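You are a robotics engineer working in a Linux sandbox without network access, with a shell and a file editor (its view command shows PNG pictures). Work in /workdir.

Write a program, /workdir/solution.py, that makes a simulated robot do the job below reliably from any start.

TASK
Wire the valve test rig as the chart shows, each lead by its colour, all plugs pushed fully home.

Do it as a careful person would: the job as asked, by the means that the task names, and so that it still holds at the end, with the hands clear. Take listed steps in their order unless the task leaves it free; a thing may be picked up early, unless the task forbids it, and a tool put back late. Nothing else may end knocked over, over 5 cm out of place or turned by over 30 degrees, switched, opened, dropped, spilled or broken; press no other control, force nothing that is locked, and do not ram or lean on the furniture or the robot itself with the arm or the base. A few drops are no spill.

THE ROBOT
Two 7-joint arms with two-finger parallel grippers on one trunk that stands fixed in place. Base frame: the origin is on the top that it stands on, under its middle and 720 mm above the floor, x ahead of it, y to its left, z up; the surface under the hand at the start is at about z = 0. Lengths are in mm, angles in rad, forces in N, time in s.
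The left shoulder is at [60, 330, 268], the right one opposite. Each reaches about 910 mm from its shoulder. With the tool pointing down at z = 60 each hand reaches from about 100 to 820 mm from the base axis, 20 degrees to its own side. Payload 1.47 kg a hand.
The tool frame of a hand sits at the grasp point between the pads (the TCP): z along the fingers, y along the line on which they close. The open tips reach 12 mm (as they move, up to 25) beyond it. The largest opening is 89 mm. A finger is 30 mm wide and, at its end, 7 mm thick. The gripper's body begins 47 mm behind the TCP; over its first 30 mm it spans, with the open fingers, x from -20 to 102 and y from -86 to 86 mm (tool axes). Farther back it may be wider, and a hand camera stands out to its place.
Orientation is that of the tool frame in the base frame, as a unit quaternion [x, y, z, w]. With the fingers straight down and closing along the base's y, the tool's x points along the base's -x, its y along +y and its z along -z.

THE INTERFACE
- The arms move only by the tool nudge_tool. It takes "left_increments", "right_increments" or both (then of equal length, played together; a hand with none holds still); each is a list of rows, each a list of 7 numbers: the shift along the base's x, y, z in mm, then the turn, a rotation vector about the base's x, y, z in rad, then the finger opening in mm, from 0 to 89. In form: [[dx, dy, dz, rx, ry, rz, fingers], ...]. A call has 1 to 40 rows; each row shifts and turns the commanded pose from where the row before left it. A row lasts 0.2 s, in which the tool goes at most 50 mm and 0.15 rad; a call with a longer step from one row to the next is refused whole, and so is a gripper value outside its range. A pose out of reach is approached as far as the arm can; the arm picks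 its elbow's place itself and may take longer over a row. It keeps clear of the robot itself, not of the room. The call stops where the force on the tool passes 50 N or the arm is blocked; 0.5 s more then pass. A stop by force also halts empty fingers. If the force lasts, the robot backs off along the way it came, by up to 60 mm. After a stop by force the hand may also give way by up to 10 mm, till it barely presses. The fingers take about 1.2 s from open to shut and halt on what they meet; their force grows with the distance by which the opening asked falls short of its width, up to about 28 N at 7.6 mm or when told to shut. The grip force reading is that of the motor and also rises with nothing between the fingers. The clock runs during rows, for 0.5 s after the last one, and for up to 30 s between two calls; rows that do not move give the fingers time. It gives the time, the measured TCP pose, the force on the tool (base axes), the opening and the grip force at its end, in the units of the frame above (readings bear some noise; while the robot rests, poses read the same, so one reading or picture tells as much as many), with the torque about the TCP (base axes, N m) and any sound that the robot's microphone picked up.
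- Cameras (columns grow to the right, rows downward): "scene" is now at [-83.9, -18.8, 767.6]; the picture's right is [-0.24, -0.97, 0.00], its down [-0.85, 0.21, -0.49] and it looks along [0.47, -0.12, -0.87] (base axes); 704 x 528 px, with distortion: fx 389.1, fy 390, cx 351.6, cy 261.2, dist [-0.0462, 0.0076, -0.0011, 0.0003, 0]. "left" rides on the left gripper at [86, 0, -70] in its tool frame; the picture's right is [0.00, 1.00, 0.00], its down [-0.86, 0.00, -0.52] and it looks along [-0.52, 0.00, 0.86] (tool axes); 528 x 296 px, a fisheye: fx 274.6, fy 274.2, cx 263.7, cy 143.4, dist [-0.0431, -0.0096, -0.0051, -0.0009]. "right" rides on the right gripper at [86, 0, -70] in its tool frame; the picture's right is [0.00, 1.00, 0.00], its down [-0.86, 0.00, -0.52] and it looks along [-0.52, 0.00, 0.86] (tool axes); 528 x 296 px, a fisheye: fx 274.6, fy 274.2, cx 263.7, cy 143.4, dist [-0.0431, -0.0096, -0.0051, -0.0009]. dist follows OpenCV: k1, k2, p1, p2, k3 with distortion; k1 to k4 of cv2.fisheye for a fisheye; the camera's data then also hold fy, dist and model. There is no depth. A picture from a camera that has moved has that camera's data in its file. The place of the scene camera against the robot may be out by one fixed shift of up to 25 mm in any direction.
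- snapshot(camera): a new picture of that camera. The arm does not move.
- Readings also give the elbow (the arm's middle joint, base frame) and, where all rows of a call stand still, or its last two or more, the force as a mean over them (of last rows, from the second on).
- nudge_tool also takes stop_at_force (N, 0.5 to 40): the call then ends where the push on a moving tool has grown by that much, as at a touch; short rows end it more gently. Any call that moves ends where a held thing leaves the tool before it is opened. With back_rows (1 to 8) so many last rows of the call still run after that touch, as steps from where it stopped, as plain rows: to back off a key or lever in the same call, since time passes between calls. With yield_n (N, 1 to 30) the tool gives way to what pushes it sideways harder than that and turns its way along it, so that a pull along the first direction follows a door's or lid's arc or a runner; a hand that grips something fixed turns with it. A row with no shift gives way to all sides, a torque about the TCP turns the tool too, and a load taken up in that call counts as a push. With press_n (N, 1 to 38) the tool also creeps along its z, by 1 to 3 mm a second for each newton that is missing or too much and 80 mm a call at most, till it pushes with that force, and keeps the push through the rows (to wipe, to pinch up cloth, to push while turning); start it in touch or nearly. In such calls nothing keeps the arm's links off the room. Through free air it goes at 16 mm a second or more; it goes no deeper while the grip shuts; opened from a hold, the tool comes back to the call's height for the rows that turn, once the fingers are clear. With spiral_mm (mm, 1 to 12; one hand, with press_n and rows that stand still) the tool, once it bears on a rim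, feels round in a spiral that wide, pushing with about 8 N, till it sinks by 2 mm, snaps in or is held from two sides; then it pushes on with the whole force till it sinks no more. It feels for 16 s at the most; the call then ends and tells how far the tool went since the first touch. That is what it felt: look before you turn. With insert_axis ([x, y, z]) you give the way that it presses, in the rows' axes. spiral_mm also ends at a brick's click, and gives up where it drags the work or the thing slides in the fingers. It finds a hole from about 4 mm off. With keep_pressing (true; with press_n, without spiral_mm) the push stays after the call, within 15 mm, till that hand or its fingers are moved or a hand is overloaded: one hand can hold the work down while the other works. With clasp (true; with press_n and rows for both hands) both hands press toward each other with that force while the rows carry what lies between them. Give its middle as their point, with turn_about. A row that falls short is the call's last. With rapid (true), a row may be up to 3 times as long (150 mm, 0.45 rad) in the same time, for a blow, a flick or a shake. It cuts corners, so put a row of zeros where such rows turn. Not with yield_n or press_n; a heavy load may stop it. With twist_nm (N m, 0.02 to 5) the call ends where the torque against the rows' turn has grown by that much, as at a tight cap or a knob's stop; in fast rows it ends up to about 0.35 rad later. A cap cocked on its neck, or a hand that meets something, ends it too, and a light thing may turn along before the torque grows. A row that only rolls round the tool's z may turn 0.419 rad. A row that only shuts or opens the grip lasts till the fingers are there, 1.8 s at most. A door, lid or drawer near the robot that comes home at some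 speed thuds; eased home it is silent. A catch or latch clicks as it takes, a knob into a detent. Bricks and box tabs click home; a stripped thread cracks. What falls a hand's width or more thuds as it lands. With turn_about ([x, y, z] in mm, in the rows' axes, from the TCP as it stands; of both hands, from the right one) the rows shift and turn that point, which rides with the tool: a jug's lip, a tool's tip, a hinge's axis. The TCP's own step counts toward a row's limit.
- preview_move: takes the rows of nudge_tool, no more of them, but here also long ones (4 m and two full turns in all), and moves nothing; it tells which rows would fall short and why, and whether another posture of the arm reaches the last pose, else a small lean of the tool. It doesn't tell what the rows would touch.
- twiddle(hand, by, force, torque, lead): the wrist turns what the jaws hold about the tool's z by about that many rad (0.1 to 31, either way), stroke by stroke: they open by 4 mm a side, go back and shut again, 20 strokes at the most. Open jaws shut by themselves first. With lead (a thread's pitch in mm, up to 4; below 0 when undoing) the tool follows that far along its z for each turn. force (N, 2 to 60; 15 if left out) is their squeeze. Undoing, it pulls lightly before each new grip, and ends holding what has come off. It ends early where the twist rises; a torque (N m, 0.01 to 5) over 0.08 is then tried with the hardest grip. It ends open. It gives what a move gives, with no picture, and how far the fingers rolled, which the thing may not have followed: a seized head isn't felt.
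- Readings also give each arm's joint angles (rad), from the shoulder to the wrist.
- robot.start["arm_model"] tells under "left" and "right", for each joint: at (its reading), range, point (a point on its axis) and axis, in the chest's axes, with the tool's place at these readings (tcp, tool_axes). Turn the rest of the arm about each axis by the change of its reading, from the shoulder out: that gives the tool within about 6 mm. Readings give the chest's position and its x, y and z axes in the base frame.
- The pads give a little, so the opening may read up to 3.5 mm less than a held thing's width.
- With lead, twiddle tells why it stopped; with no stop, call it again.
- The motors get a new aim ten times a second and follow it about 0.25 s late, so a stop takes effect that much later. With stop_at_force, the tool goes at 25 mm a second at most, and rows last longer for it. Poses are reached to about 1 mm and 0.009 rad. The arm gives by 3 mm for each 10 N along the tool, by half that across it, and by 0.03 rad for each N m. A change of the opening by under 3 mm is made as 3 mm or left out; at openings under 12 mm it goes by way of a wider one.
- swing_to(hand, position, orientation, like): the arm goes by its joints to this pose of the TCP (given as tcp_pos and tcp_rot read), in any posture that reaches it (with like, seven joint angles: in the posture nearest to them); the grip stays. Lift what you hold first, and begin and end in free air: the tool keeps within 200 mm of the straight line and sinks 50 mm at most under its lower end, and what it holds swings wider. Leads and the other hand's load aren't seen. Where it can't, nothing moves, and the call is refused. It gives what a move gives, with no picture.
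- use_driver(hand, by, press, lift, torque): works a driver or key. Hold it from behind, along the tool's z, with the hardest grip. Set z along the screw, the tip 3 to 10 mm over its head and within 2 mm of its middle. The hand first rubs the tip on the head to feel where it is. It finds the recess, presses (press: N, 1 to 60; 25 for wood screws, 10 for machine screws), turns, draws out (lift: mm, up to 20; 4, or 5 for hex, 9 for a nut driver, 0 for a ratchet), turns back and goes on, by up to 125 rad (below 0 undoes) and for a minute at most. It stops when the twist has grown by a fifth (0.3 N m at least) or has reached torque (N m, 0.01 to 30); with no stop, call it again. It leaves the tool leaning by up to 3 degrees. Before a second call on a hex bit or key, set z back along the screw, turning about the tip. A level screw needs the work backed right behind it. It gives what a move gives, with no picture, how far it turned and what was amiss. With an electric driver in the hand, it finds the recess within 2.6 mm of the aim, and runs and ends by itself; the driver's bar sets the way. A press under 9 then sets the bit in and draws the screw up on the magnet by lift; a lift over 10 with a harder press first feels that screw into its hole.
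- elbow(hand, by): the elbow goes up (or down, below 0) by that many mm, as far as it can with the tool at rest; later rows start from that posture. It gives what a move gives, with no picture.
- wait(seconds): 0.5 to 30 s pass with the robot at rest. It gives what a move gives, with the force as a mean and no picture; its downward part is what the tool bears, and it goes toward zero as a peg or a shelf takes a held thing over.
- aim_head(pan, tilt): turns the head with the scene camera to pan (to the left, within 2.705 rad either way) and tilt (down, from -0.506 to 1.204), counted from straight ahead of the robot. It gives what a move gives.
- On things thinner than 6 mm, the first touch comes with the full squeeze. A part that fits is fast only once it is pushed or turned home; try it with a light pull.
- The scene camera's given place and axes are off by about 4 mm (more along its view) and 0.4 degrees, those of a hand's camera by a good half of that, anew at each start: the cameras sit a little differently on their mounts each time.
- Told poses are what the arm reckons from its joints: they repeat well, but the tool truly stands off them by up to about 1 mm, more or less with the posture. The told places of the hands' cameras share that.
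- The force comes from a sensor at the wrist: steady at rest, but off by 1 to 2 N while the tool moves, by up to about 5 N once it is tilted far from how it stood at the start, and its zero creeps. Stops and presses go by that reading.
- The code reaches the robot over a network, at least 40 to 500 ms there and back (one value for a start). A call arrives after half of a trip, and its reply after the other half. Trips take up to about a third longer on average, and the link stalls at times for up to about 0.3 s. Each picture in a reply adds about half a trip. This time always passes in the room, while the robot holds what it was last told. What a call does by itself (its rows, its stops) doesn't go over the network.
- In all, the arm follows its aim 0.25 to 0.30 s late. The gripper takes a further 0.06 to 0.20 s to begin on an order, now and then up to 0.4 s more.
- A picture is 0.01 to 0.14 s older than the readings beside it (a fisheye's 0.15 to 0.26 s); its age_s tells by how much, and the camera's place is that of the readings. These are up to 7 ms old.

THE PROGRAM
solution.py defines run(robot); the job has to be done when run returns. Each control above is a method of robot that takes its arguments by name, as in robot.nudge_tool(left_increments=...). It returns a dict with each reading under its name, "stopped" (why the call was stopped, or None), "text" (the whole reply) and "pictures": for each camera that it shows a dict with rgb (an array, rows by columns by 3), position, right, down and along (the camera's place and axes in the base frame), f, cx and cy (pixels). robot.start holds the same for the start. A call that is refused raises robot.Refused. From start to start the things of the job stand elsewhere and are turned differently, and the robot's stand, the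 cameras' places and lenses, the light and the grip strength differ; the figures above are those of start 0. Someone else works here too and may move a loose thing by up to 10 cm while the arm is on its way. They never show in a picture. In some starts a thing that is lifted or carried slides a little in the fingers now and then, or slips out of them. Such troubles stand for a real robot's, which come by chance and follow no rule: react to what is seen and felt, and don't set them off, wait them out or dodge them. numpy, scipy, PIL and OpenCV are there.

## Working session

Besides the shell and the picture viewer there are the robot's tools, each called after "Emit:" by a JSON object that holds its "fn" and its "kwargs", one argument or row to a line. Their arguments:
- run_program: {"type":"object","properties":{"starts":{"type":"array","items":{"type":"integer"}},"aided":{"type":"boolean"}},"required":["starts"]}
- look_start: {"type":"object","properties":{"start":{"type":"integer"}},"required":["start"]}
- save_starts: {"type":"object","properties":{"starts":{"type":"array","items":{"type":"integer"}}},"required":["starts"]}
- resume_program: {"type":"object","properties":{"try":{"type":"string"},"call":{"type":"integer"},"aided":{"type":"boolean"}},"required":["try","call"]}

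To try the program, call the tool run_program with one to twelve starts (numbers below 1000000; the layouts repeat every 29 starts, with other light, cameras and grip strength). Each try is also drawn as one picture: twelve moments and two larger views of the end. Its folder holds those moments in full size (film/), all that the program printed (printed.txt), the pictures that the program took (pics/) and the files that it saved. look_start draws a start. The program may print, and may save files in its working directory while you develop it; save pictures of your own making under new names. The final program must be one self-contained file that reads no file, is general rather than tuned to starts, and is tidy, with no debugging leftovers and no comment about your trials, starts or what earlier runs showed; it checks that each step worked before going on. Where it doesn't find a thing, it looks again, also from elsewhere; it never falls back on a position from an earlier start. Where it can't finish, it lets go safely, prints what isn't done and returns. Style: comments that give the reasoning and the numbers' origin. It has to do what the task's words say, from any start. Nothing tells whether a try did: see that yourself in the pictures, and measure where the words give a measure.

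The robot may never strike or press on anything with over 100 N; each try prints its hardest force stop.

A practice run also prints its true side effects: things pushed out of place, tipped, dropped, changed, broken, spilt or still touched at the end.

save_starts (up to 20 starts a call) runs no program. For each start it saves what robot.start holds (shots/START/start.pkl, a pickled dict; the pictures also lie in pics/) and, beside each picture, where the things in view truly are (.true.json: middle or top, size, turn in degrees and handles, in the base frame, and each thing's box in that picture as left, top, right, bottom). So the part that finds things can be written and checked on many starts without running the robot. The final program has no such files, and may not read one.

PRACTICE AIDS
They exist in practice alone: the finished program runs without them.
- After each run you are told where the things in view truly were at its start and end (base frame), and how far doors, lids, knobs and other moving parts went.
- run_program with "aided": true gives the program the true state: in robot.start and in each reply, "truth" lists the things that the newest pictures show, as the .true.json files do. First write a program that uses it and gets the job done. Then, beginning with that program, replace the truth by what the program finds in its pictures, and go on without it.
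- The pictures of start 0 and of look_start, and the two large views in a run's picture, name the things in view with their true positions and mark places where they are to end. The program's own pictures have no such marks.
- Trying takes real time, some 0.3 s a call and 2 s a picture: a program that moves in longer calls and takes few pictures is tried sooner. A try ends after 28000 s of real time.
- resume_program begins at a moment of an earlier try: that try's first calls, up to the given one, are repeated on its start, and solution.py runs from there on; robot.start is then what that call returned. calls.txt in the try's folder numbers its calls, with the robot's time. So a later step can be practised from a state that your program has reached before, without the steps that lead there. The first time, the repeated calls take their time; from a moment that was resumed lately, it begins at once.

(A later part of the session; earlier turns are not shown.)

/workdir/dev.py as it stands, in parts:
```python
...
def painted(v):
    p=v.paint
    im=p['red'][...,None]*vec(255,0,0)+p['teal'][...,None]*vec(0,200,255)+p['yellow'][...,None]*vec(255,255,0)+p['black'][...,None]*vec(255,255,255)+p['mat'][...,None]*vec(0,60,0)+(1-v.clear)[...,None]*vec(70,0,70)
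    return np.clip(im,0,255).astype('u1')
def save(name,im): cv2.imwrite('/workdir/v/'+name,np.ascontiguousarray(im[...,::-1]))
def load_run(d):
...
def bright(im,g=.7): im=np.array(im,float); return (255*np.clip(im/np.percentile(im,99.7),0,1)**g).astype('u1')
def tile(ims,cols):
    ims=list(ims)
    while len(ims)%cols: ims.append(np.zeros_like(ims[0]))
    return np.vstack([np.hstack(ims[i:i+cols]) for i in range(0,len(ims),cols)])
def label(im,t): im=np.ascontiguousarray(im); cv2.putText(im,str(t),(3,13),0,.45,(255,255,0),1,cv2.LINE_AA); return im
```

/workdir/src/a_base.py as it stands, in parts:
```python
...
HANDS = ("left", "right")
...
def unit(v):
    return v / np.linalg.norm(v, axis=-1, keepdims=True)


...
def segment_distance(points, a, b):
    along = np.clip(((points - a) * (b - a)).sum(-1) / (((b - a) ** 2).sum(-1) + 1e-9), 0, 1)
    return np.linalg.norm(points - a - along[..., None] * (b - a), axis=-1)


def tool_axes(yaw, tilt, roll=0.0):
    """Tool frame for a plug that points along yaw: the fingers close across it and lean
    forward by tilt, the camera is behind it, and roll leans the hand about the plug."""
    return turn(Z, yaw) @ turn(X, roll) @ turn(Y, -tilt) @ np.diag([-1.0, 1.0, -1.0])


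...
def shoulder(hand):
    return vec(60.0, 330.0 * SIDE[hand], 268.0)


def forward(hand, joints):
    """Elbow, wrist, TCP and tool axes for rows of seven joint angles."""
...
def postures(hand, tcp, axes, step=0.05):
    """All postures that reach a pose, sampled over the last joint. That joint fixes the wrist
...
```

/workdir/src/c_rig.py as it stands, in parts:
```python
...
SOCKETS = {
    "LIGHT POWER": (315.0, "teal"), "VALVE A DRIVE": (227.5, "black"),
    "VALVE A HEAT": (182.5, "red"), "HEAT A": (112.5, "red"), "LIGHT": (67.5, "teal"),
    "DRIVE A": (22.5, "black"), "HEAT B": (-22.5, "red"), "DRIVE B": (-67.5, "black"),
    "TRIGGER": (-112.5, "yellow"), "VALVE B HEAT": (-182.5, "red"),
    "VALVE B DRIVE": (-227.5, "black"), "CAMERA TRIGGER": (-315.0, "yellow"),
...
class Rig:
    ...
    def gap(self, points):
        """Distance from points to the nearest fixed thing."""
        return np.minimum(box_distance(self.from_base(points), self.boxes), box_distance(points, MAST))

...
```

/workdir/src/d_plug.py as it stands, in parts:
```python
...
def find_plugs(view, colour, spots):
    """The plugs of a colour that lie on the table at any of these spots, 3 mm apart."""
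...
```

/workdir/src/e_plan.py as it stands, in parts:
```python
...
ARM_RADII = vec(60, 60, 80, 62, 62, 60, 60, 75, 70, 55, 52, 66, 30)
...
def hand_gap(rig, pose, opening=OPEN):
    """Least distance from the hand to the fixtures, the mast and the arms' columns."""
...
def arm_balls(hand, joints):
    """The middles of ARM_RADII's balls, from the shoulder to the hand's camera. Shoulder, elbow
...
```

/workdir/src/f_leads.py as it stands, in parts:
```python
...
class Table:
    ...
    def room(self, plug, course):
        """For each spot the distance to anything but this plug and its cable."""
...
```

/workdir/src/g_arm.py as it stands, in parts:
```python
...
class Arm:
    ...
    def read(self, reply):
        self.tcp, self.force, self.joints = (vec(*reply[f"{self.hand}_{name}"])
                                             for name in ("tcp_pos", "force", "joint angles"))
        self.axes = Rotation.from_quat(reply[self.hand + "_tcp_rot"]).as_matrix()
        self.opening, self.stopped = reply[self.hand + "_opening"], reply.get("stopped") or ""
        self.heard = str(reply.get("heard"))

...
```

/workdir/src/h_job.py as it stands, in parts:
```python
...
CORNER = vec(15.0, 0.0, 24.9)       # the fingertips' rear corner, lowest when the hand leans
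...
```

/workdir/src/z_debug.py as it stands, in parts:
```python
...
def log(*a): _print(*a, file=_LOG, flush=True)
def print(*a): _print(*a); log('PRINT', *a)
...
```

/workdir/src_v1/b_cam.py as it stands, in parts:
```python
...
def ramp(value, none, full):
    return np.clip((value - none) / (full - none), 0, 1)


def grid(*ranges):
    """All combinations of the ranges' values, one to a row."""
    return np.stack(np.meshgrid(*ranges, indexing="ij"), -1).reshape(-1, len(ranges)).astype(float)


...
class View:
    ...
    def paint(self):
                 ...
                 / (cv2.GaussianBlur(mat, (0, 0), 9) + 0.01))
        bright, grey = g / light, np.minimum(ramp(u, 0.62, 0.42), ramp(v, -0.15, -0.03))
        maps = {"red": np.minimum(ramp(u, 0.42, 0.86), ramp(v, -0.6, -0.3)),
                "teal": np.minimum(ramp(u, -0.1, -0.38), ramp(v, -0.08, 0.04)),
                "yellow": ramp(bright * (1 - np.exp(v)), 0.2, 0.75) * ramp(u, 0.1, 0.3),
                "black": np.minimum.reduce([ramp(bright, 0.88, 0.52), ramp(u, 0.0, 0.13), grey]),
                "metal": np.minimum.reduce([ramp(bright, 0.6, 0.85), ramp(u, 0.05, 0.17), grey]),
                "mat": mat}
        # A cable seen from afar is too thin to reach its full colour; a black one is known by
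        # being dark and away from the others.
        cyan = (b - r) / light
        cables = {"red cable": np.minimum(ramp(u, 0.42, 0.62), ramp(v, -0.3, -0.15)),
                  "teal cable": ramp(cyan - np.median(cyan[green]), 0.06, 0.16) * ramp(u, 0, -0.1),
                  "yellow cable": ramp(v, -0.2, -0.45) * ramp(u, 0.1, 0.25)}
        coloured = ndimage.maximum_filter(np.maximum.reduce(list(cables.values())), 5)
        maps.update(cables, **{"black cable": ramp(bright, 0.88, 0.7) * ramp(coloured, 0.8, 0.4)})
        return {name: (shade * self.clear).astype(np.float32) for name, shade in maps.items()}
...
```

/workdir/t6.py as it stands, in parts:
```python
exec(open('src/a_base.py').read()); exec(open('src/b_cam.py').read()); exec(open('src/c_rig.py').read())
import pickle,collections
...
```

```bash
cd /workdir && for s in 0 4 9 16; do grep -E 'take<tow . nudge \[0. 0. 0.\]' runs/018_start$s/log.txt | grep -v descend | grep -oE 'op [0-9.]+' | awk '$2<12{printf "%s ",$2}'; echo; done; for a in "0 45" "9 55" "9 143" "16 45" "16 69" "16 628"; do set -- $a; echo "== $a"; grep -B1 "^DO $2 " runs/018_start$1/log.txt | head -1| cut -c1-330; awk "/^DO $2 /{f=1;next} /^SURVEY/{f=0} f" runs/018_start$1/log.txt | grep -E ' (rake<|touch_down)' | sed -E 's/ op .*q7 [-0-9.]+//; s/t[0-9]+ //' | cut -c1-150; done
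```

```text
4.0 4.0 3.6 3.6 3.6 3.6 3.6 3.6 3.6 3.6 3.6 3.6 3.6 3.6 3.6 3.6 3.6 3.6 3.6 3.6 3.6 3.6 3.6 3.6 3.6 3.6 3.6 3.6 2.6 3.6 3.6 3.6 
3.6 3.6 4.0 4.0 4.0 4.0 4.0 4.0 3.6 3.6 4.0 4.0 4.0 4.0 4.0 4.0 4.0 4.0 4.0 3.6 4.0 4.0 4.0 4.0 4.0 4.0 4.0 
3.6 
3.6 3.6 3.6 3.6 3.6 3.6 3.6 3.6 3.6 3.6 4.0 4.0 3.6 3.6 3.6 3.6 3.6 3.6 3.6 4.0 
== 0 45
SURVEY 42 HEATA:(-59,89,-91|0.95) TRIGGER:(-79,-100,96|0.81) DRIVEB:(-126,-61,83|0.76) LIGHT:(-155,81,-93|0.82) DRIVEA:(-227,57,-93|0.73) HEATB:(-263,58,89|0.98) VAHEAT:(-39,441,86|0.95) VBHEAT:(-263,-297,-89|0.91) VADRIVE:(-220,415,89|0.82) VBDRIVE:(-151,-414,-94|0.87) LIGHTPOWER:(-112,430,84|0.80) CAMERATRIGGER:(-40,-454,-85|0
55 rake<work r nudge [ -0.1   0.6 -52.7] -> [381.  -43.5  50.2] [-90.1  22.3   0. ] F [-0.4 -0.1 -0.1] M [ 0 -4  0]  
56 rake<work r nudge stop [ 0.1 -0.5 -6. ] -> [381.1 -44.   44.4] [-90.1  21.8  -0.1] F [ 0.1 -0.3  0.5] M [3 6 1]  
57 touch_down<rake r nudge stop [ -0.    0.  -23.2] -> [381.  -43.8  24.2] [-89.5  21.8  -0. ] F [-0.1 -0.2  0.9] M [0 5 0]  stopped in row 12 (right 
58 touch_down<rake r nudge [0.  0.  0.5] -> [381.  -43.8  24.2] [-89.5  21.8  -0. ] F [-0.2 -0.3  0.7] M [1 3 1]  
59 rake<work snap right
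60 rake<work r nudge stop [-9.8 -0.2  2.9] -> [371.5 -44.   28.5] [-90.1  17.5  -0.1] F [ 1.5 -1.2  2.2] M [4 5 2]  
61 rake<work r nudge stop [-10.6   0.   -1.4] -> [363.6 -42.6  31.3] [-90.1  13.2   0.3] F [ 3.1 -1.7 11.5] M [3 8 1]  
62 rake<work r nudge stop [-12.6  -1.4  -4.3] -> [355.  -41.3  31.9] [-90.3   8.5   0.8] F [ 0.8 -0.6  3. ] M [3 3 2]  stopped in row 5 (right hand): 
== 9 55
SURVEY 52 HEATA:(-41,114,-97|0.91) TRIGGER:(-30,-64,91|0.71) DRIVEB:(-144,-89,97|0.79) LIGHT:(-126,44,-93|0.74) DRIVEA:(-199,84,-91|0.71) HEATB:(-230,-15,95|0.92) VAHEAT:(-3,467,84|0.94) VBHEAT:(-199,-369,-84|0.90) VADRIVE:(-190,442,90|0.87) VBDRIVE:(-106,-444,-84|0.83) LIGHTPOWER:(-108,398,87|0.81) CAMERATRIGGER:(-34,-419,-92|0
70 rake<work r nudge [  0.1  -0.2 -55.5] -> [345.1 232.5  48.3] [-90.   40.1   0.1] F [ 0.1  0.1 -0.2] M [-3 -2  1]  
71 rake<work r nudge stop [ 0.5 -0.3 -6.2] -> [346.4 231.9  41.9] [-89.2  40.   -0.5] F [ 0.2 -0.2 -0.2] M [0 1 4]  
72 touch_down<rake r nudge stop [ -0.8   0.3 -22.8] -> [346.7 232.6  24.1] [-90.2  40.    0.2] F [1.1 0.1 1.3] M [-6 -2 -1]  stopped in row 12 (right 
73 touch_down<rake r nudge [0.  0.  0.5] -> [345.1 232.9  24.8] [-90.2  40.    0.2] F [0.7 0.  1.5] M [ 0 -6  2]  
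74 rake<work snap right
75 rake<work r nudge stop [-12.7  -0.7   0.9] -> [334.6 232.1  27.9] [-89.9  29.3   0.3] F [ 2.6 -0.3  3.9] M [ 0 -5 -1]  
76 rake<work r nudge stop [-15.8   0.   -1.5] -> [316.9 232.2  25.3] [-89.9  18.6  -0. ] F [ 1.1 -0.2  2.2] M [-4 -6 -2]  
77 rake<work r nudge stop [-11.3  -0.1   1.7] -> [307.  231.6  25.5] [-89.6   8.1  -0.4] F [0.2 0.1 0.3] M [-2  2  0]  
78 rake<work r nudge [4. 0. 4.] -> [310.6 231.6  29.6] [-89.6   8.   -0.3] F [-0.3  0.1  0.1] M [-2 -4  0]  
79 rake<work snap right
== 9 143
SURVEY 140 TRIGGER:(-28,-62,90|0.71) DRIVEB:(-144,-89,96|0.82) LIGHT:(-126,44,-93|0.75) DRIVEA:(-199,84,-89|0.75) HEATB:(-230,-15,95|0.92) VAHEAT:(-75,376,65|0.95) VBHEAT:(-198,-369,-86|0.91) VADRIVE:(-190,442,89|0.87) VBDRIVE:(-106,-443,-83|0.88) LIGHTPOWER:(-108,398,87|0.82) CAMERATRIGGER:(-34,-418,-89|0.73)
152 rake<work l nudge [ -0.1   0.4 -55.4] -> [347.1  44.7  47.6] [ 90.6 -39.7   0.4] F [-1.7 -1.3  0.4] M [ 15 -16  13]  
153 rake<work l nudge stop [ 0.1 -1.2 -5.5] -> [347.1  43.4  41.7] [ 90.  -40.2   0.4] F [-1.7 -0.9 -0.3] M [  9 -21   8]  
154 touch_down<rake l nudge stop [  0.1   0.1 -22.6] -> [347.4  43.   33.9] [ 89.6 -40.1  -0.2] F [-1.2 -0.8  1.7] M [ 12 -14  10]  stopped in row 7 (
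155 touch_down<rake l nudge [0.  0.  0.5] -> [347.3  43.   33.9] [ 89.6 -40.1  -0.2] F [-1.4 -1.1  0.7] M [ 13 -15  12]  
== 16 45
SURVEY 42 HEATA:(-30,52,-87|0.94) TRIGGER:(-67,15,94|0.82) DRIVEB:(-107,-68,85|0.72) LIGHT:(-94,127,-94|0.77) DRIVEA:(-252,-41,-96|0.71) HEATB:(-164,-41,76|0.96) VAHEAT:(-37,408,91|0.96) VBHEAT:(-240,-385,-101|0.92) VADRIVE:(-203,316,82|0.87) VBDRIVE:(-141,-419,-96|0.83) LIGHTPOWER:(-78,482,89|0.83) CAMERATRIGGER:(-36,-337,-85|0
54 rake<work r nudge [  0.3  -0.6 -54.9] -> [346.7 -80.9  48.3] [-90.2  39.9   0.2] F [-0.4  0.6  0. ] M [-6 -5 -6]  
55 rake<work r nudge stop [ 0.3  0.7 -6.2] -> [347.3 -80.5  42.4] [-89.8  39.8   0.4] F [-0.6  0.4  0. ] M [-5 -5 -2]  
56 touch_down<rake r nudge stop [ -0.3   0.3 -23.3] -> [347.4 -80.7  33.1] [-89.8  39.8   0.4] F [0.1 0.6 1.1] M [-6 -7 -4]  stopped in row 7 (right h
57 touch_down<rake r nudge [0.  0.  0.5] -> [347.3 -80.7  33.1] [-89.8  39.7   0.5] F [-0.4  0.3  0.1] M [-3 -9 -2]  
== 16 69
SURVEY 66 HEATA:(-30,52,-87|0.93) TRIGGER:(-66,15,94|0.83) DRIVEB:(-107,-62,84|0.77) LIGHT:(-95,128,-94|0.80) DRIVEA:(-251,-38,-99|0.72) HEATB:(-164,-41,76|0.96) VAHEAT:(-37,408,91|0.96) VBHEAT:(-239,-385,-103|0.94) VADRIVE:(-204,316,83|0.88) VBDRIVE:(-141,-417,-96|0.85) LIGHTPOWER:(-78,482,88|0.83) CAMERATRIGGER:(-36,-337,-84|0
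78 rake<work r nudge [ -0.2   0.4 -52.8] -> [ 326.8 -128.    50.9] [-90.   22.1   0.1] F [0.  0.2 0.2] M [-3  1  0]  
79 rake<work r nudge stop [-0.2 -0.9 -6.7] -> [ 326.4 -129.3   43.2] [-89.5  22.    0.1] F [-0.1  0.   0.2] M [-1 -1  0]  
80 touch_down<rake r nudge stop [  0.2   0.4 -22. ] -> [ 326.  -129.1   24.1] [-90.  22.   0.] F [-0.5 -0.1  1.1] M [-4 -9 -1]  stopped in row 12 (rig
81 touch_down<rake r nudge [0.  0.  0.5] -> [ 326.  -129.1   24.1] [-90.  22.   0.] F [0.2 0.1 0.8] M [-4 -3  0]  
82 rake<work snap right
83 rake<work r nudge stop [-9.8  0.1  3. ] -> [ 317.4 -129.    28.4] [-90.   17.6   0. ] F [1.5 0.8 3. ] M [ 0 -1 -1]  
84 rake<work r nudge stop [-11.9   0.   -1.3] -> [ 313.  -128.2   29.1] [-90.   14.    0.2] F [1.4 0.3 2.6] M [-2 -2  0]  stopped in row 4 (right hand
== 16 628
SURVEY 625 HEATA:(-15,36,96|0.63) TRIGGER:(-71,15,98|0.84) CAMERATRIGGER:(-36,-338,-84|0.80) VBHEAT:(-221,-282,-112|0.90) VBDRIVE:(-150,-354,-92|0.77)
635 rake<work r nudge [  0.2   0.  -55.2] -> [ 347.2 -469.    47.5] [-90.   40.1   0.3] F [-0.1  0.3  0.1] M [-3  0 -5]  
636 rake<work r nudge stop [ 0.3 -0.6 -5.4] -> [ 347.2 -470.1   41.9] [-89.9  40.1   0.1] F [-0.4  0.4 -0.1] M [-4 -4 -5]  
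637 touch_down<rake r nudge stop [  0.3   0.5 -22.8] -> [ 348.1 -470.1   28.1] [-89.5  40.1  -0.4] F [0.2 0.1 0.8] M [-5 -3 -4]  stopped in row 10 (ri
638 touch_down<rake r nudge [0.  0.  0.5] -> [ 348.1 -470.1   28.1] [-89.5  40.   -0.5] F [-0.2  0.1  0.1] M [-2 -6 -2]  
639 rake<work snap right
640 rake<work r nudge stop [-12.8   0.5   1.1] -> [ 340.4 -470.7   31.5] [-89.5  30.9  -0.2] F [2.4 0.3 5.6] M [-2 -8  1]  stopped in row 5 (right han
```

```bash
cd /workdir && cat > blk.sh <<'E'
#!/bin/bash
# blk.sh RUN N [pattern] : the log block of one action
awk "/^DO $2 /{f=1} /^SURVEY/{f=0} f" runs/$1/log.txt | grep -E "${3:-.}" | sed -E 's/ t[0-9]+ / /; s/\[ +/[/g; s/  +/ /g; s/stopped in row [0-9]+ \((left|right) hand\)/STOP/' | cut -c1-${W:-170}
E
chmod +x blk.sh; ./blk.sh 018_start4 563 | sed -n '8,22p'; echo; ./blk.sh 018_start9 293 | head -14 | tail -6; echo; ./blk.sh 018_start16 350 | head -15 | tail -5;  echo; ./blk.sh 018_start16 910 'take<|touch' | tail -7; echo; ./blk.sh 018_start9 463 | grep -E 'gap (-|[0-9] )'; echo;  ./blk.sh 018_start0 760 'insert' | head -16
```

```text
570 travel<descend r swing -> [187.5 162.3 205.8] [55.9 0. -1.9] F [0.1 0.6 0.1] M [-9 2 0] op 16.8 gap 65 q4 1.96 q7 -2.70 
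571 travel<descend r swing -> [172. 254.2 165.2] [71.8 -0.2 -5.7] F [0.3 0.2 -0.2] M [-4 3 -1] op 16.8 gap 20 q4 1.71 q7 -2.74 
572 travel<descend r swing -> [172. 254.1 102.8] [71.8 -0.2 -5.7] F [0.4 0.8 -0.2] M [-13 5 0] op 16.8 gap 34 q4 1.76 q7 -2.68 
573 take<tow r nudge [0.3 0.1 -1.5] -> [172.3 254. 102. ] [71.8 -0.1 -5.8] F [0.3 0.5 -0.2] M [-7 4 0] op 16.8 gap 35 q4 1.77 q7 -2.68 
574 take<tow snap right
575 take<tow r nudge [-3.3 1.2 -50.7] -> [168.9 255.3 52.1] [69.1 0.3 -5.6] F [0.3 0.6 0. ] M [-9 4 0] op 16.8 gap 29 q4 1.78 q7 -2.59 
576 take<tow snap right
577 take<tow r nudge stop [0. -0. -7.8] -> [169.1 255.4 52.3] [69.1 0.3 -5.6] F [0.4 0.6 0.1] M [-9 5 0] op 16.8 gap 29 q4 1.78 q7 -2.59 
578 touch_down<take r nudge stop [-0.2 -0.1 -30. ] -> [169.2 255.2 52.1] [68.6 0.3 -5.6] F [0.2 0.4 0.1] M [-7 3 0] op 16.8 gap 30 q4 1.78 q7 -2.58 
579 touch_down<take r nudge [0. 0. 0.5] -> [169.2 255.2 52.1] [68.6 0.3 -5.6] F [0.3 0.4 0. ] M [-6 3 0] op 16.8 gap 30 q4 1.78 q7 -2.58 
PRINT VALVE A DRIVE: a finger came down on something
580 let_go<work r nudge [0. 0. 47.9] -> [169.6 255.2 100.1] [68.5 0.3 -5.6] F [0.5 0.9 0. ] M [-13 6 0] op 16.8 gap 33 q4 1.76 q7 -2.62 
581 travel<park r swing -> [169.5 255.3 165.4] [68.6 0.3 -5.6] F [0.2 0.8 0. ] M [-12 2 -1] op 16.8 gap 18 q4 1.70 q7 -2.70 
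582 travel<park r swing -> [185.9 163.5 206.2] [53. 0.4 -2.1] F [0. 0.6 0. ] M [-10 0 -1] op 16.8 gap 64 q4 1.96 q7 -2.65 
583 travel<park r swing -> [200.7 70.7 246.6] [37.3 0.3 1.6] F [0.2 0.6 0.3] M [-11 4 2] op 16.8 gap 72 q4 2.14 q7 -2.65 

301 travel<descend r swing -> [187.3 309.1 164.7] [-109. 0. -5.9] F [-0.1 0.3 -0.2] M [-4 0 1] op 16.7 gap 30 q4 0.99 q7 0.29 
301 travel<descend swing_to REFUSED it found no way there; nothing moved
302 travel<descend r nudge [-0.2 0.9 -61.7] -> [187.4 309.5 158.9] [-108.9 -0. -5.8] F [-0.1 0.5 0.3] M [-8 0 1] op 16.7 gap 31 q4 1.01 q7 0.29 
PRINT DRIVE A: the right arm was held up
303 travel<park r swing -> [187. 309.3 164.9] [-108.8 0.1 -5.8] F [-0.2 0.3 -0.1] M [-5 -2 1] op 16.7 gap 29 q4 1.00 q7 0.29 
304 travel<park r swing -> [200.6 224.3 205.8] [-95.4 0.1 -1.9] F [-0.1 0.6 0.1] M [-9 -1 0] op 16.7 gap 28 q4 1.59 q7 -0.04 

360 travel<descend l swing -> [195.6 -278.8 193.8] [-132.3 0.1 -3.1] F [-0.1 -0.3 0.6] M [5 -3 -2] op 16.8 gap 16 q4 1.43 q7 2.24 
361 travel<descend l swing -> [186.1 -338.4 164.9] [-107.7 0.1 -5.7] F [0.1 -0.2 0.4] M [5 -1 -5] op 16.8 gap 25 q4 1.19 q7 2.75 
361 travel<descend swing_to REFUSED it found no way there; nothing moved
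362 travel<descend l nudge [-0.1 -0.3 -61.9] -> [186.2 -338.5 165.1] [-107.8 0.1 -5.7] F [0.3 -0.2 0.5] M [5 3 -4] op 16.8 gap 26 q4 1.19 q7 2.75 
PRINT VALVE B HEAT: the left arm was held up

923 take<tow l nudge [0.6 0.4 -2.1] -> [193.6 -313.8 101. ] [-98.1 -0.3 -5.8] F [-0.2 -0.5 0.2] M [10 -2 -2] op 16.8 gap 32 q4 1.44 q7 2.88 
924 take<tow snap left
925 take<tow l nudge [-4. -0.2 -49.7] -> [190.9 -313.8 66.4] [-92.9 -0.2 -5.8] F [0. -0.5 0.6] M [13 0 -2] op 16.8 gap 18 q4 1.47 q7 2.99 
926 take<tow snap left
927 take<tow l nudge stop [-1.3 -0.2 -22.1] -> [190.9 -313.9 66. ] [-92.9 -0.2 -5.8] F [-0.1 -0.2 0.3] M [7 -2 -1] op 16.8 gap 17 q4 1.47 q7 2.99 
928 touch_down<take l nudge stop [-1.3 -0.1 -43.7] -> [190.9 -313.9 66. ] [-92.9 -0.2 -5.8] F [-0.1 -0.4 0.3] M [9 -1 -1] op 16.8 gap 17 q4 1.47 q7 2.99 
929 touch_down<take l nudge [0. 0. 0.5] -> [190.9 -313.9 66. ] [-92.9 -0.2 -5.8] F [0. -0.3 0.5] M [9 1 -1] op 16.8 gap 17 q4 1.47 q7 2.99 

478 connect<work r nudge [0.4 0.3 74.2] -> [179.5 -178.1 102.3] [-104.2 0.1 -10. ] F [-0.1 0.2 -0.5] M [-2 -1 1] op 13.7 gap -18 q4 2.99 q7 -0.64 

780 insert<connect r nudge [1. -0. -35.4] -> [372.5 -453.8 58.9] [-0. -0.2 -10.2] F [1.4 0.6 -0.8] M [-7 24 -3] op 13.9 gap 122 q4 2.77 q7 -2.79 
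781 insert<connect r nudge stop [9.4 1. 0.7] -> [381.6 -452.1 59.8] [-0. -0.2 -10.2] F [1. 0.5 -0.6] M [-6 19 -3] op 13.9 gap 117 q4 2.75 q7 -2.78 
782 insert<connect snap right
783 insert<connect r nudge [2.8 -0.7 -0.2] -> [383.8 -452.9 59.6] [-0. -0.2 -9.8] F [0.8 0.5 -0.4] M [-6 17 -2] op 13.9 gap 114 q4 2.73 q7 -2.79 
784 push<insert r nudge [5. -0. 0.] -> [389.1 -452.9 59.6] [-0.1 0.4 -9.8] F [-0.4 0.8 0. ] M [-6 21 -2] op 13.9 gap 112 q4 2.72 q7 -2.79 
785 push<insert r nudge [2.7 0.1 0.1] -> [389.1 -452.6 59.6] [-0.1 -0.2 -9.9] F [-7.8 1.2 3.7] M [-20 29 -6] op 13.9 gap 111 q4 2.72 q7 -2.78 
786 push<insert r nudge [-2.4 0.2 -0.1] -> [390.3 -452.9 59.9] [-0.1 0.4 -9.9] F [1. 0.6 -0.4] M [-6 17 -2] op 13.9 gap 112 q4 2.72 q7 -2.79 
787 insert<connect r nudge [-3. 0. 0.] -> [387.1 -452.5 60. ] [-0.1 0.4 -9.9] F [1.1 0.5 -0.3] M [-5 21 -2] op 13.9 gap 114 q4 2.72 q7 -2.79 
788 insert<connect r nudge [-2.7 2.7 -0.4] -> [383.8 -450.1 58.9] [0.3 -0.4 -9.9] F [0.8 0.7 -0.3] M [-10 18 -3] op 13.9 gap 113 q4 2.74 q7 -2.78 
789 push<insert r nudge [5. -0. 0.] -> [388. -449.8 58.8] [-0.2 0.2 -9.8] F [-2. 0.6 -1.2] M [-7 21 -2] op 13.9 gap 111 q4 2.73 q7 -2.78 
790 push<insert r nudge [2.7 -0. -0.3] -> [388. -449.8 58.8] [0.1 -0.2 -9.8] F [-9.8 -0.2 1.7] M [-11 34 -6] op 13.9 gap 110 q4 2.73 q7 -2.78 
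791 push<insert r nudge [-3.5 0.3 0.2] -> [388. -449.8 59.3] [0.2 -0.2 -9.8] F [-1.8 0.7 -1. ] M [-9 31 -3] op 13.9 gap 110 q4 2.73 q7 -2.78 
792 insert<connect r nudge [-3. 0. 0.] -> [385.9 -449.7 59.4] [0.2 -0.2 -9.9] F [0.9 0.1 -0.6] M [0 18 -2] op 13.9 gap 112 q4 2.73 q7 -2.78 
793 insert<connect r nudge [-1.5 -6.1 0.2] -> [383.6 -455.6 59.7] [0. 0.1 -10. ] F [1.4 0.5 -0.6] M [-5 25 -2] op 13.9 gap 116 q4 2.73 q7 -2.80 
794 push<insert r nudge [5. -0. 0.] -> [387.7 -456. 59.1] [-0.1 0.1 -9.8] F [-1.6 0.8 -1.6] M [-9 27 -3] op 13.9 gap 113 q4 2.72 q7 -2.80 
795 push<insert r nudge [2.7 0.1 -0.3] -> [387.6 -455.8 58.1] [-0.2 0.1 -9.8] F [-9.7 0.9 2.7] M [-11 30 -3] op 13.9 gap 112 q4 2.72 q7 -2.79 
```

```bash
cd /workdir && ./blk.sh 018_start0 760 'insert' | tail -n +17 | sed -E 's/ op .*q7 [-0-9.]+//; s/<(insert|connect) r nudge//' ; cat > t30.py <<'E'
exec(open('dev.py').read())
rig,M,view=load_run('runs/018_start0')
ims=[]
for n,m in M.items():
    if 760<n<790 or 175<n<195: print(n,m['who'],m['cam']); 
ns=[n for n in M if (760<n<790 or 175<n<190) and M[n]['cam']!='scene' and 'survey' not in M[n]['who']]
save('a.png',tile([label(bright(view(n).picture['rgb']),n) for n in ns],2))
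E
python3 t30.py
```

```text
796 push [-3.7 -0.3 -1.3] -> [387.5 -455.9 58. ] [-0.1 0. -10.2] F [0.7 0.3 -0.4] M [-6 27 -3] 
797 insert [-3. 0. 0.] -> [384.4 -456. 58.4] [0. 0.1 -10.3] F [1.2 0.7 -0.8] M [-8 22 -3] 
798 insert [-0. 4.7 3.8] -> [384.5 -451.5 61.5] [-0.1 0.1 -9.8] F [1.1 0.4 -0.5] M [-4 20 -2] 
799 push [5. -0. 0.] -> [388.5 -451.6 61.4] [-0.1 0. -9.4] F [-1.5 -0.2 -1.6] M [-7 30 -4] 
800 push [2.7 -0.2 -0.3] -> [391.2 -452.6 60.4] [-0. -0.1 -9.9] F [-2.4 -1.4 -2.3] M [-13 33 -10] 
801 push [2.7 -0.5 -0.5] -> [393.5 -452.6 60.3] [-0. -0.1 -9.9] F [-3. -1. -1.8] M [-13 30 -9] 
802 push [2.7 -0.4 -0.4] -> [395.6 -452.9 60.3] [0.1 -0. -9.8] F [-4.5 0.3 -0.8] M [-9 33 -4] 
803 push [2.7 -0. -0.1] -> [397.1 -452.7 60.2] [-0. -0.1 -9.9] F [-10.1 -0.1 2.1] M [-10 34 -5] 
804 push [2.7 -0.1 0.8] -> [397.6 -452.8 60. ] [-0.1 -0.1 -9.8] F [-15.1 -0.5 4.7] M [-13 36 -7] 
805 push [2.7 -0.3 1.6] -> [400.4 -452.5 60.4] [-0.1 -0.1 -9.5] F [-10.7 -0.2 -1.8] M [-13 53 -6] HEARD snap 
806 push [2.7 -0.2 -0.4] -> [401.9 -453.1 60.2] [0.2 -0.1 -9.8] F [-15.2 -0.7 2.2] M [-9 55 -5] 
807 push [2.7 -0.3 0.8] -> [402. -453.2 60.2] [-0.1 0.4 -9.6] F [-23.3 -1.1 4.5] M [-9 64 -2] 
808 push [-9.1 0.4 -2.7] -> [401.9 -453. 60.2] [-0. -0.1 -9.8] F [0.5 0.7 -0.3] M [-7 23 -2] 
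183 take<connect left
185 take<connect left
193 scene_view<survey scene
194 survey<work left
766 take<connect right
768 take<connect right
773 connect<work right
782 insert<connect right
```

View /workdir/v/a.png

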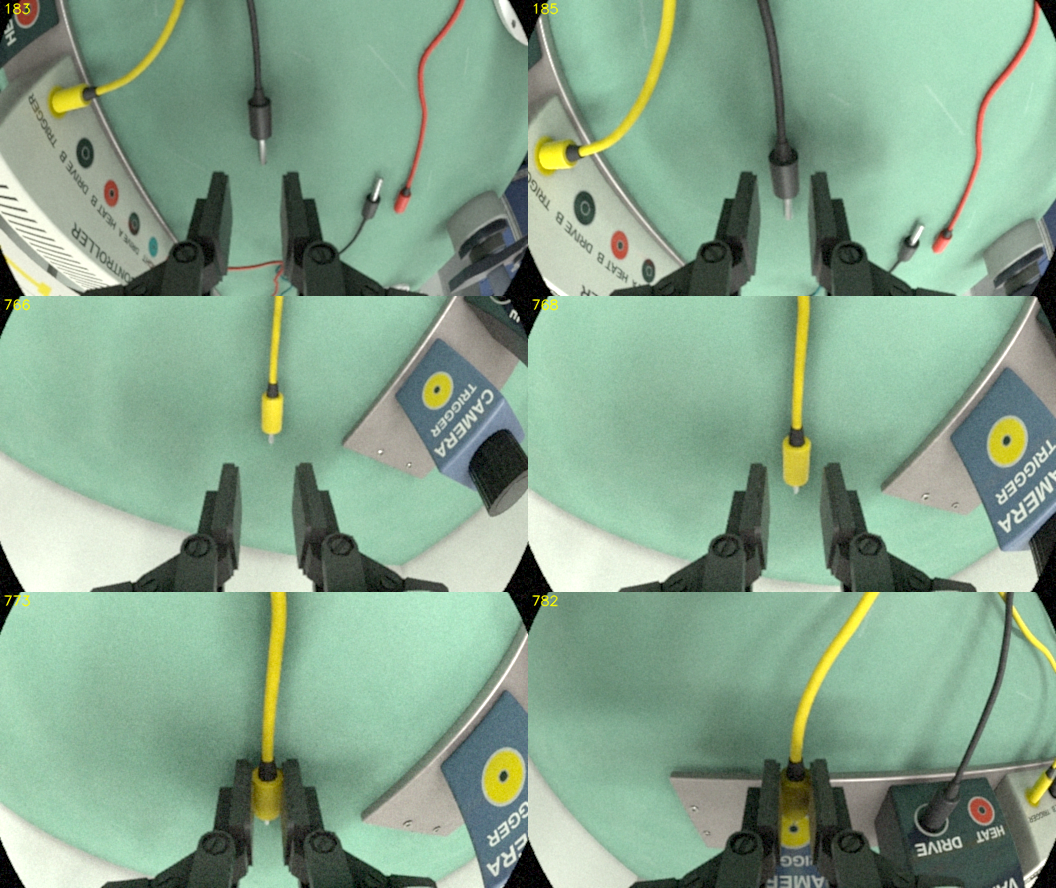

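```bash
cd /workdir && cat > t30.py <<'E'
exec(open('dev.py').read())
ims=[]
for d in ('018_start0','018_start4','018_start9','018_start16','016_start4'):
    rig,M,view=load_run('runs/'+d)
    L=open(f'runs/{d}/log.txt').read().split('\n'); cur=None; col={}
    for l in L:
        if l.startswith('DO'): cur=l
        if l.startswith('CONNECT'): cur='connect '+l
        if ' snap ' in l and l.split()[0].isdigit() and cur and 'connect' in cur and ('take<' in l or 'pick' in l):
            name=[s for s in sorted(SOCKETS,key=len,reverse=True) if s in cur][0]; col[int(l.split()[0])]=SOCKETS[name][1]
    out=[]
    for n,c in col.items():
        v=view(n); tcp,axes,_=v.hand
        if tcp[2]>120: continue
        ax=unit(-axes[:,0]*(1,1,0)); ctr=(tcp+axes@CORNER)+19.5*ax
        sh=np.arange(-15,16,3); P=find_plugs(v,c,ctr+grid(sh,sh,[0]))
        out.append(f"{n}{c[0]}:"+','.join('%.2f'%p.fit for p in P))
        if c=='black' and (not P or P[0].fit<0.6): ims+= [label(bright(v.picture['rgb'])[60:280,164:364],d[-2:]+' '+str(n)),painted(v)[60:280,164:364]]
    print(d,*out)
save('a.png',tile(ims[:18],6))
E
python3 t30.py
```

```text
018_start0 84r:0.94 86r:0.91 133y:0.87 135y:0.81 183b:0.66 185b: 203b:0.62 205b: 260t:0.88 262t:0.84 362b:0.89 364b:0.72 417r:0.91 419r:0.90 463r:0.90 465r:0.86 545b:0.53 547b:0.50 598b:0.80 600b:0.66 722t:0.73 724t:0.71 766y:0.91 768y:0.89
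018_start4 55r:0.94 57r:0.90 105y:0.91 107y:0.83 156b:0.67 232t:0.87 234t:0.83 383r:0.92 385r:0.87 427r:0.91 429r:0.88 656b:0.76 658b:0.49 707t:0.79 709t:0.75 752y:0.86
018_start9 101r:0.92 103r:0.90 176b:0.55 178b: 198b:0.47 200b:0.43 251t:0.92 253t:0.83 323b:0.88 325b:0.85 381r:0.93 383r:0.87 425r:0.90 427r:0.86 470r:0.93 472r:0.89 515b:0.80 517b:0.57 569y:0.92 571y:0.90
018_start16 105b:0.74 107b:0.68 165t:0.88 167t:0.86 212b:0.86 214b:0.56 266r:0.92 268r:0.90 314r:0.90 316r:0.87 438b:0.62 440b:0.58 590t:0.85 592t:0.84
016_start4 72r:0.94 74r:0.90 79r: 134r:0.95 136r:0.90 141r:0.79 190y:0.91 192y:0.85 197y: 251b:0.73 253b:0.69 258b:0.57 315t:0.90 317t:0.83 322t: 373b:0.76 375b:0.55 400b:0.74 402b:0.62 427r:0.93 429r:0.88 434r: 479r:0.91 481r:0.88 486r: 536r:0.85 538r:0.79 543r: 583r:0.94 585r:0.95 608r:0.94 610r:0.95 639b:0.72 641b:0.74 646b:0.47 703b:0.79 705b:0.59 710b:0.53 761t:0.81 763t:0.76 768t: 814y:0.84 816y:0.85 840y:0.86 842y:0.85 868b:0.83 870b:0.63 875b:0.43 931r:0.94 933r:0.92 956r:0.93 958r:0.92
```

View /workdir/v/a.png

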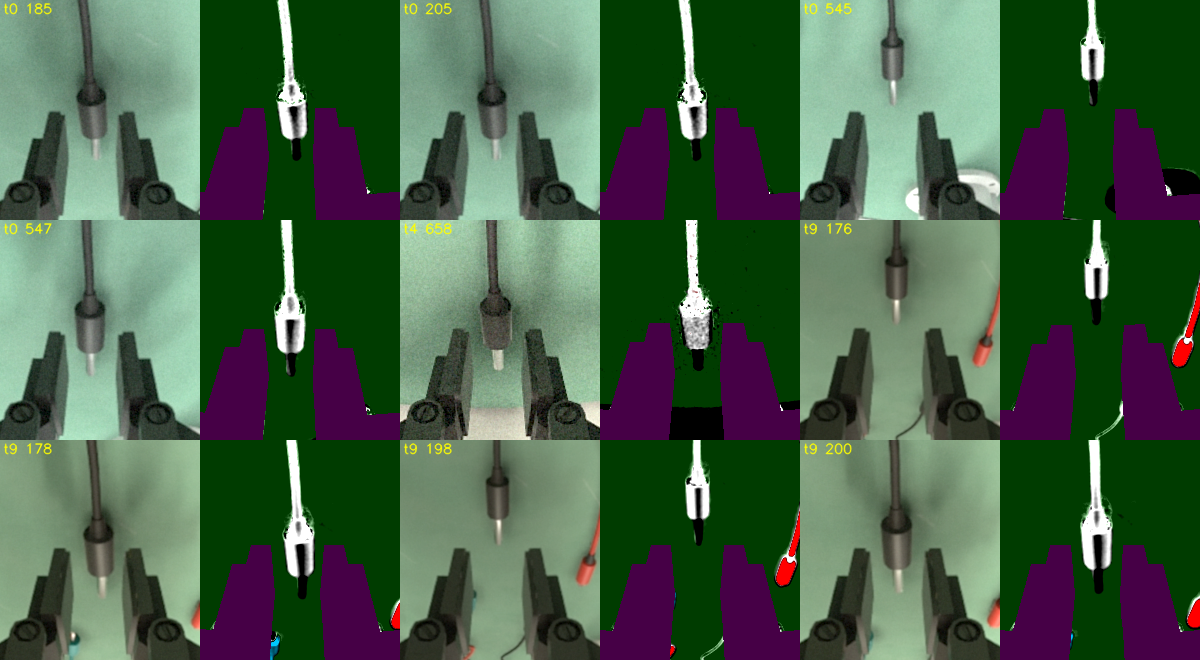

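```bash
cd /workdir && python3 - <<'E'
import re
s=open('src/b_cam.py').read()
s=s.replace('''        # A cable seen from afar''','''        if self.hand is not None:       # from close by, a black plug has a stripe of highlight
            stripe = np.minimum(ndimage.grey_closing(maps["black"], (1, 17)), ramp(u, 0.05, 0.17))
            maps["black"] = np.maximum(maps["black"], stripe * grey)
        # A cable seen from afar''')
open('src/b_cam.py','w').write(s)
E
python3 t30.py | sed -E 's/ [0-9]+[rty]:[0-9.,]*//g'
cat >> dev.py <<'E'
def log_states(d):
    """(n, who, hand, pose, joints, other joints, line) of each motion"""
    import re
    out=[]; last={}
    for l in open(d+'/log.txt'):
        m=re.match(r'(\d+) t\d+ (\S+) ([lr]) .*-> \[([^\]]*)\] \[([^\]]*)\].* q4 (\S+) q7 (\S+)',l)
        if not m or 'aim_h' in l: continue
        h=HANDS[m[3]=='r']; p=np.array(m[4].split(),float); e=np.radians(np.array(m[5].split(),float)); pose=np.r_[p,e[0],-e[2],e[1]]
        Q=postures(h,p,tool_axes(*pose[3:]),0.01); Q=Q[abs(Q[:,4])<2.2]
        if not len(Q): continue
        c=abs(Q[:,6]-float(m[7]))+abs(Q[:,3]-float(m[6]))+(0.02*abs(Q-last[h]).sum(1) if h in last else 0.02*abs(Q[:,[0,2,4]]).sum(1)); last[h]=Q[c.argmin()]
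        out.append((int(m[1]),m[2],h,pose,last[h],last.get(HANDS[h=='left']),l))
    return out
E
cat > t31.py <<'E'
exec(open('dev.py').read())
for d,marks in (('0',()),('4',(579,)),('9',(302,478)),('16',(362,929))):
    d='runs/018_start'+d; rig=load_run(d)[0]; rows=[]
    for n,who,h,pose,q,qo,l in log_states(d):
        if qo is None or n>950: continue
        o=HANDS[h=='left']; B=arm_balls(h,q)[0]; O=arm_balls(o,qo)[0]; top=shoulder(o)
        ap=cdist(B,O)-ARM_RADII-ARM_RADII[:,None]; col=segment_distance(B,top*(1,1,0),top)-60-ARM_RADII; room=rig.gap(B[2:10])-ARM_RADII[2:10]
        rows.append((min(ap.min(),col.min()),n,h[0],who,pose[:3].round(),'apart %.0f %s col %.0f %d room %.0f %d hand %.0f'%(ap.min(),tuple(map(int,np.unravel_index(ap.argmin(),ap.shape))),col.min(),col.argmin(),room.min(),room.argmin()+2,hand_gap(rig,pose,17))))
    print(d); seen=[]
    for r in sorted(rows,key=lambda r:(r[1] not in marks,r[0])):
        if r[1] not in marks and any(np.linalg.norm(r[4]-p)<25 for p in seen): continue
        seen.append(r[4]); print('*' if r[1] in marks else ' ',*r[1:])
        if len(seen)>6: break
E
python3 t31.py
```

```text
018_start0 183b:0.89 185b:0.79 203b:0.85 205b:0.84 362b:0.91 364b:0.78 545b:0.88 547b:0.87 598b:0.81 600b:0.73
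018_start4 156b:0.83 656b:0.77 658b:0.54
018_start9 176b:0.89 178b:0.82 198b:0.89 200b:0.85 323b:0.89 325b:0.85 515b:0.80 517b:0.62
018_start16 105b:0.85 107b:0.71 212b:0.87 214b:0.67 438b:0.88 440b:0.82
016_start4 251b:0.92 253b:0.79 258b:0.55 373b:0.79 375b:0.60 400b:0.77 402b:0.66 639b:0.92 641b:0.88 646b:0.48 703b:0.79 705b:0.65 710b:0.53 868b:0.83 870b:0.68 875b:
runs/018_start0
  519 l touch_down<take [ 225. -307.   26.] apart 23 (8, 0) col 42 11 room 29 4 hand 48
  516 l take<tow [ 225. -306.   51.] apart 24 (8, 0) col 42 11 room 32 4 hand 48
  414 l travel<descend [161. -90. 165.] apart 31 (12, 0) col 84 12 room 51 7 hand 87
  511 l travel<descend [ 230. -250.  193.] apart 35 (11, 0) col 64 11 room 59 6 hand 73
  940 l travel<descend [ 220. -330.  166.] apart 36 (11, 1) col 36 11 room 39 4 hand 45
  941 l travel<descend [ 220. -330.  102.] apart 53 (10, 1) col 37 11 room 51 4 hand 46
  946 l take<tow [ 221. -330.   44.] apart 60 (9, 1) col 38 11 room 48 4 hand 48
runs/018_start4
* 579 r touch_down<take [169. 255.  52.] apart 39 (9, 0) col 8 11 room 65 5 hand 13
  610 r travel<park [168. 255. 165.] apart 17 (11, 0) col 8 11 room 45 5 hand 13
  609 r let_go<work [169. 255. 100.] apart 32 (10, 0) col 8 11 room 57 5 hand 13
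  187 l travel<park [ 301. -289.  166.] apart 42 (9, 11) col 123 11 room 58 4 hand 66
  485 l travel<park [ 222. -221.  165.] apart 68 (11, 0) col 74 11 room 43 6 hand 84
  507 l travel<descend [ 221. -222.  103.] apart 82 (10, 0) col 73 11 room 45 6 hand 83
  510 l take<tow [ 222. -222.   51.] apart 87 (8, 0) col 74 11 room 50 6 hand 84
runs/018_start9
* 302 r travel<descend [187. 310. 159.] apart 32 (11, 0) col 4 11 room 30 3 hand 9
* 478 r connect<work [ 180. -178.  102.] apart 301 (12, 1) col 346 12 room -17 4 hand 89
  327 r touch_down<take [175. 206.  28.] apart 9 (9, 1) col 26 9 room 35 5 hand 36
  320 r travel<descend [175. 205. 164.] apart 12 (11, 1) col 29 12 room 30 5 hand 35
  331 r connect<work [176. 207. 103.] apart 15 (10, 1) col 31 12 room 28 5 hand 37
  304 r travel<park [201. 224. 206.] apart 27 (11, 1) col 49 11 room 39 5 hand 60
  69 r travel<descend [346. 232. 104.] apart 30 (9, 1) col 47 9 room 48 5 hand 3
runs/018_start16
* 362 l travel<descend [ 186. -338.  165.] apart 26 (9, 2) col 2 11 room 31 4 hand 7
* 929 l touch_down<take [ 191. -314.   66.] apart 15 (8, 0) col 7 11 room 16 4 hand 12
  931 l travel<park [ 191. -313.  102.] apart 28 (8, 0) col 7 11 room 23 4 hand 12
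  921 l travel<descend [ 193. -314.  165.] apart 35 (11, 0) col 10 11 room 28 6 hand 15
  418 l travel<park [ 195. -278.  194.] apart 15 (11, 0) col 22 11 room 35 6 hand 32
  419 l travel<park [ 204. -219.  222.] apart 25 (11, 0) col 57 11 room 38 6 hand 70
  272 l take<connect [ 209. -183.   28.] apart 31 (9, 0) col 49 12 room 90 6 hand 55
```

```bash
cd /workdir && cat > t31.py <<'E'
exec(open('dev.py').read())
d='runs/018_start9'; rig=load_run(d)[0]
for n,who,h,pose,q,qo,l in log_states(d):
    if 466<n<484 or 511<n<526 : print(n,who[:14],pose[:3].round(),np.degrees(pose[3]).round(),q.round(1),'el',forward(h,q)[0][0].round(),l.split(' gap ')[1].split()[0])
E
python3 t31.py; grep -B1 "^DO 251 " runs/018_start0/log.txt | cut -c1-200; ./blk.sh 018_start0 251 'take<|connect<' | tail -4
```

```text
467 travel<descend [ 179. -176.  164.] -106.0 [ 0.1 -1.2  0.8  2.8  0.6  1.5 -1. ] el [-196. -312.  420.] 58
468 travel<descend [ 179. -177.  103.] -106.0 [ 0.2 -0.9  0.8  3.   0.6  1.2 -0.8] el [-156. -346.  472.] 34
469 take<connect [ 179. -177.  102.] -106.0 [ 0.3 -0.9  0.8  3.   0.6  1.2 -0.8] el [-157. -349.  471.] 32
471 take<connect [ 181. -178.   52.] -105.0 [ 0.4 -0.6  0.7  3.   0.5  0.8 -0.7] el [ -78. -349.  531.] 35
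473 take<connect [ 180. -179.   46.] -104.0 [ 0.4 -0.6  0.7  3.1  0.4  0.8 -0.7] el [ -66. -353.  537.] 32
474 touch_down<tak [ 179. -180.   28.] -104.0 [ 0.5 -0.4  0.7  3.1  0.4  0.6 -0.6] el [ -34. -341.  550.] 45
475 touch_down<tak [ 179. -179.   28.] -104.0 [ 0.5 -0.4  0.7  3.1  0.4  0.6 -0.6] el [ -34. -339.  550.] 46
476 take<connect [ 179. -179.   28.] -104.0 [ 0.4 -0.4  0.7  3.1  0.4  0.6 -0.6] el [ -35. -339.  550.] 46
478 connect<work [ 180. -178.  102.] -104.0 [ 0.5 -0.8  0.5  3.   0.3  1.1 -0.6] el [-107. -393.  506.] -18
479 travel<connect [ 204. -160.  101.] -87.0 [ 0.3 -0.8  0.8  2.9  0.5  1.  -1.1] el [-119. -340.  506.] 38
480 travel<connect [ 229. -142.  100.] -70.0 [ 0.2 -0.6  0.8  2.9  0.4  0.9 -1.3] el [ -90. -326.  525.] 52
481 travel<connect [ 253. -124.   98.] -52.0 [ 0.3 -0.5  0.7  2.8  0.2  0.8 -1.5] el [ -55. -323.  543.] 55
482 travel<connect [ 260. -106.   97.] -35.0 [ 0.3 -0.4  0.6  2.8  0.1  0.7 -1.7] el [ -30. -328.  552.] 49
483 travel<connect [268. -88.  95.] -17.0 [ 0.4 -0.4  0.6  2.8  0.1  0.6 -1.9] el [ -12. -327.  557.] 50
512 travel<descend [ 245. -235.  165.] -80.0 [ 0.1 -1.   0.6  2.9  0.3  1.2 -1.4] el [-163. -318.  465.] 42
513 travel<descend [ 246. -235.  103.] -80.0 [ 0.1 -0.8  0.7  3.   0.3  1.  -1.4] el [-132. -317.  495.] 47
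514 take<connect [ 245. -235.  103.] -80.0 [ 0.1 -0.8  0.7  3.   0.3  1.  -1.4] el [-133. -322.  494.] 44
516 take<connect [ 248. -235.   52.] -80.0 [ 0.1 -0.6  0.7  3.1  0.2  0.7 -1.2] el [ -66. -312.  537.] 55
518 take<connect [ 250. -240.   46.] -81.0 [ 0.1 -0.5  0.7  3.1  0.2  0.6 -1.2] el [ -55. -311.  542.] 53
519 touch_down<tak [ 250. -239.   28.] -81.0 [ 0.1 -0.4  0.6  3.1  0.   0.5 -1.1] el [ -19. -309.  554.] 54
520 touch_down<tak [ 250. -239.   28.] -81.0 [ 0.1 -0.4  0.6  3.1  0.   0.5 -1.1] el [ -19. -309.  554.] 54
521 take<connect [ 249. -239.   29.] -81.0 [ 0.1 -0.4  0.6  3.1  0.   0.5 -1.1] el [ -21. -309.  554.] 54
523 connect<work [ 250. -240.  103.] -81.0 [ 0.3 -0.8  0.5  3.   0.1  0.9 -1.2] el [-106. -350.  514.] 9
524 travel<connect [ 262. -208.  100.] -60.0 [ 0.2 -0.7  0.6  3.   0.2  0.8 -1.5] el [-100. -336.  519.] 30
525 travel<connect [ 275. -177.   99.] -40.0 [ 0.2 -0.7  0.7  3.   0.3  0.7 -1.8] el [ -92. -322.  524.] 48
SURVEY 248 LIGHT:(-155,81,-93|0.82) DRIVEA:(-226,59,-90|0.75) HEATB:(-263,58,89|0.97) VAHEAT:(-91,383,69|0.94) VBHEAT:(-263,-297,-89|0.95) VADRIVE:(-221,414,90|0.79) VBDRIVE:(-154,-354,-89|0.88) LIGHT
DO 251 connect right LIGHT socket [423.8 -71.1  40. ] aim [ 0.4  0.4 -0.1]
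262 take<connect snap right
263 take<connect r nudge stop [0.6 -0.6 -6.1] -> [267.7 -50. 45. ] [-97.9 0.2 -10.2] F [1. 0.3 0.1] M [-3 18 -3] op 23.8 gap 115 q4 2.54 q7 -0.36 
266 take<connect r nudge [0. 0. 0.] -> [267.8 -50.5 27.6] [-97.9 0.1 -9.7] F [0.8 0.4 0.6] M [2 8 -1] op 13.9 gap 112 q4 2.56 q7 -0.37 
267 connect<work snap right
```

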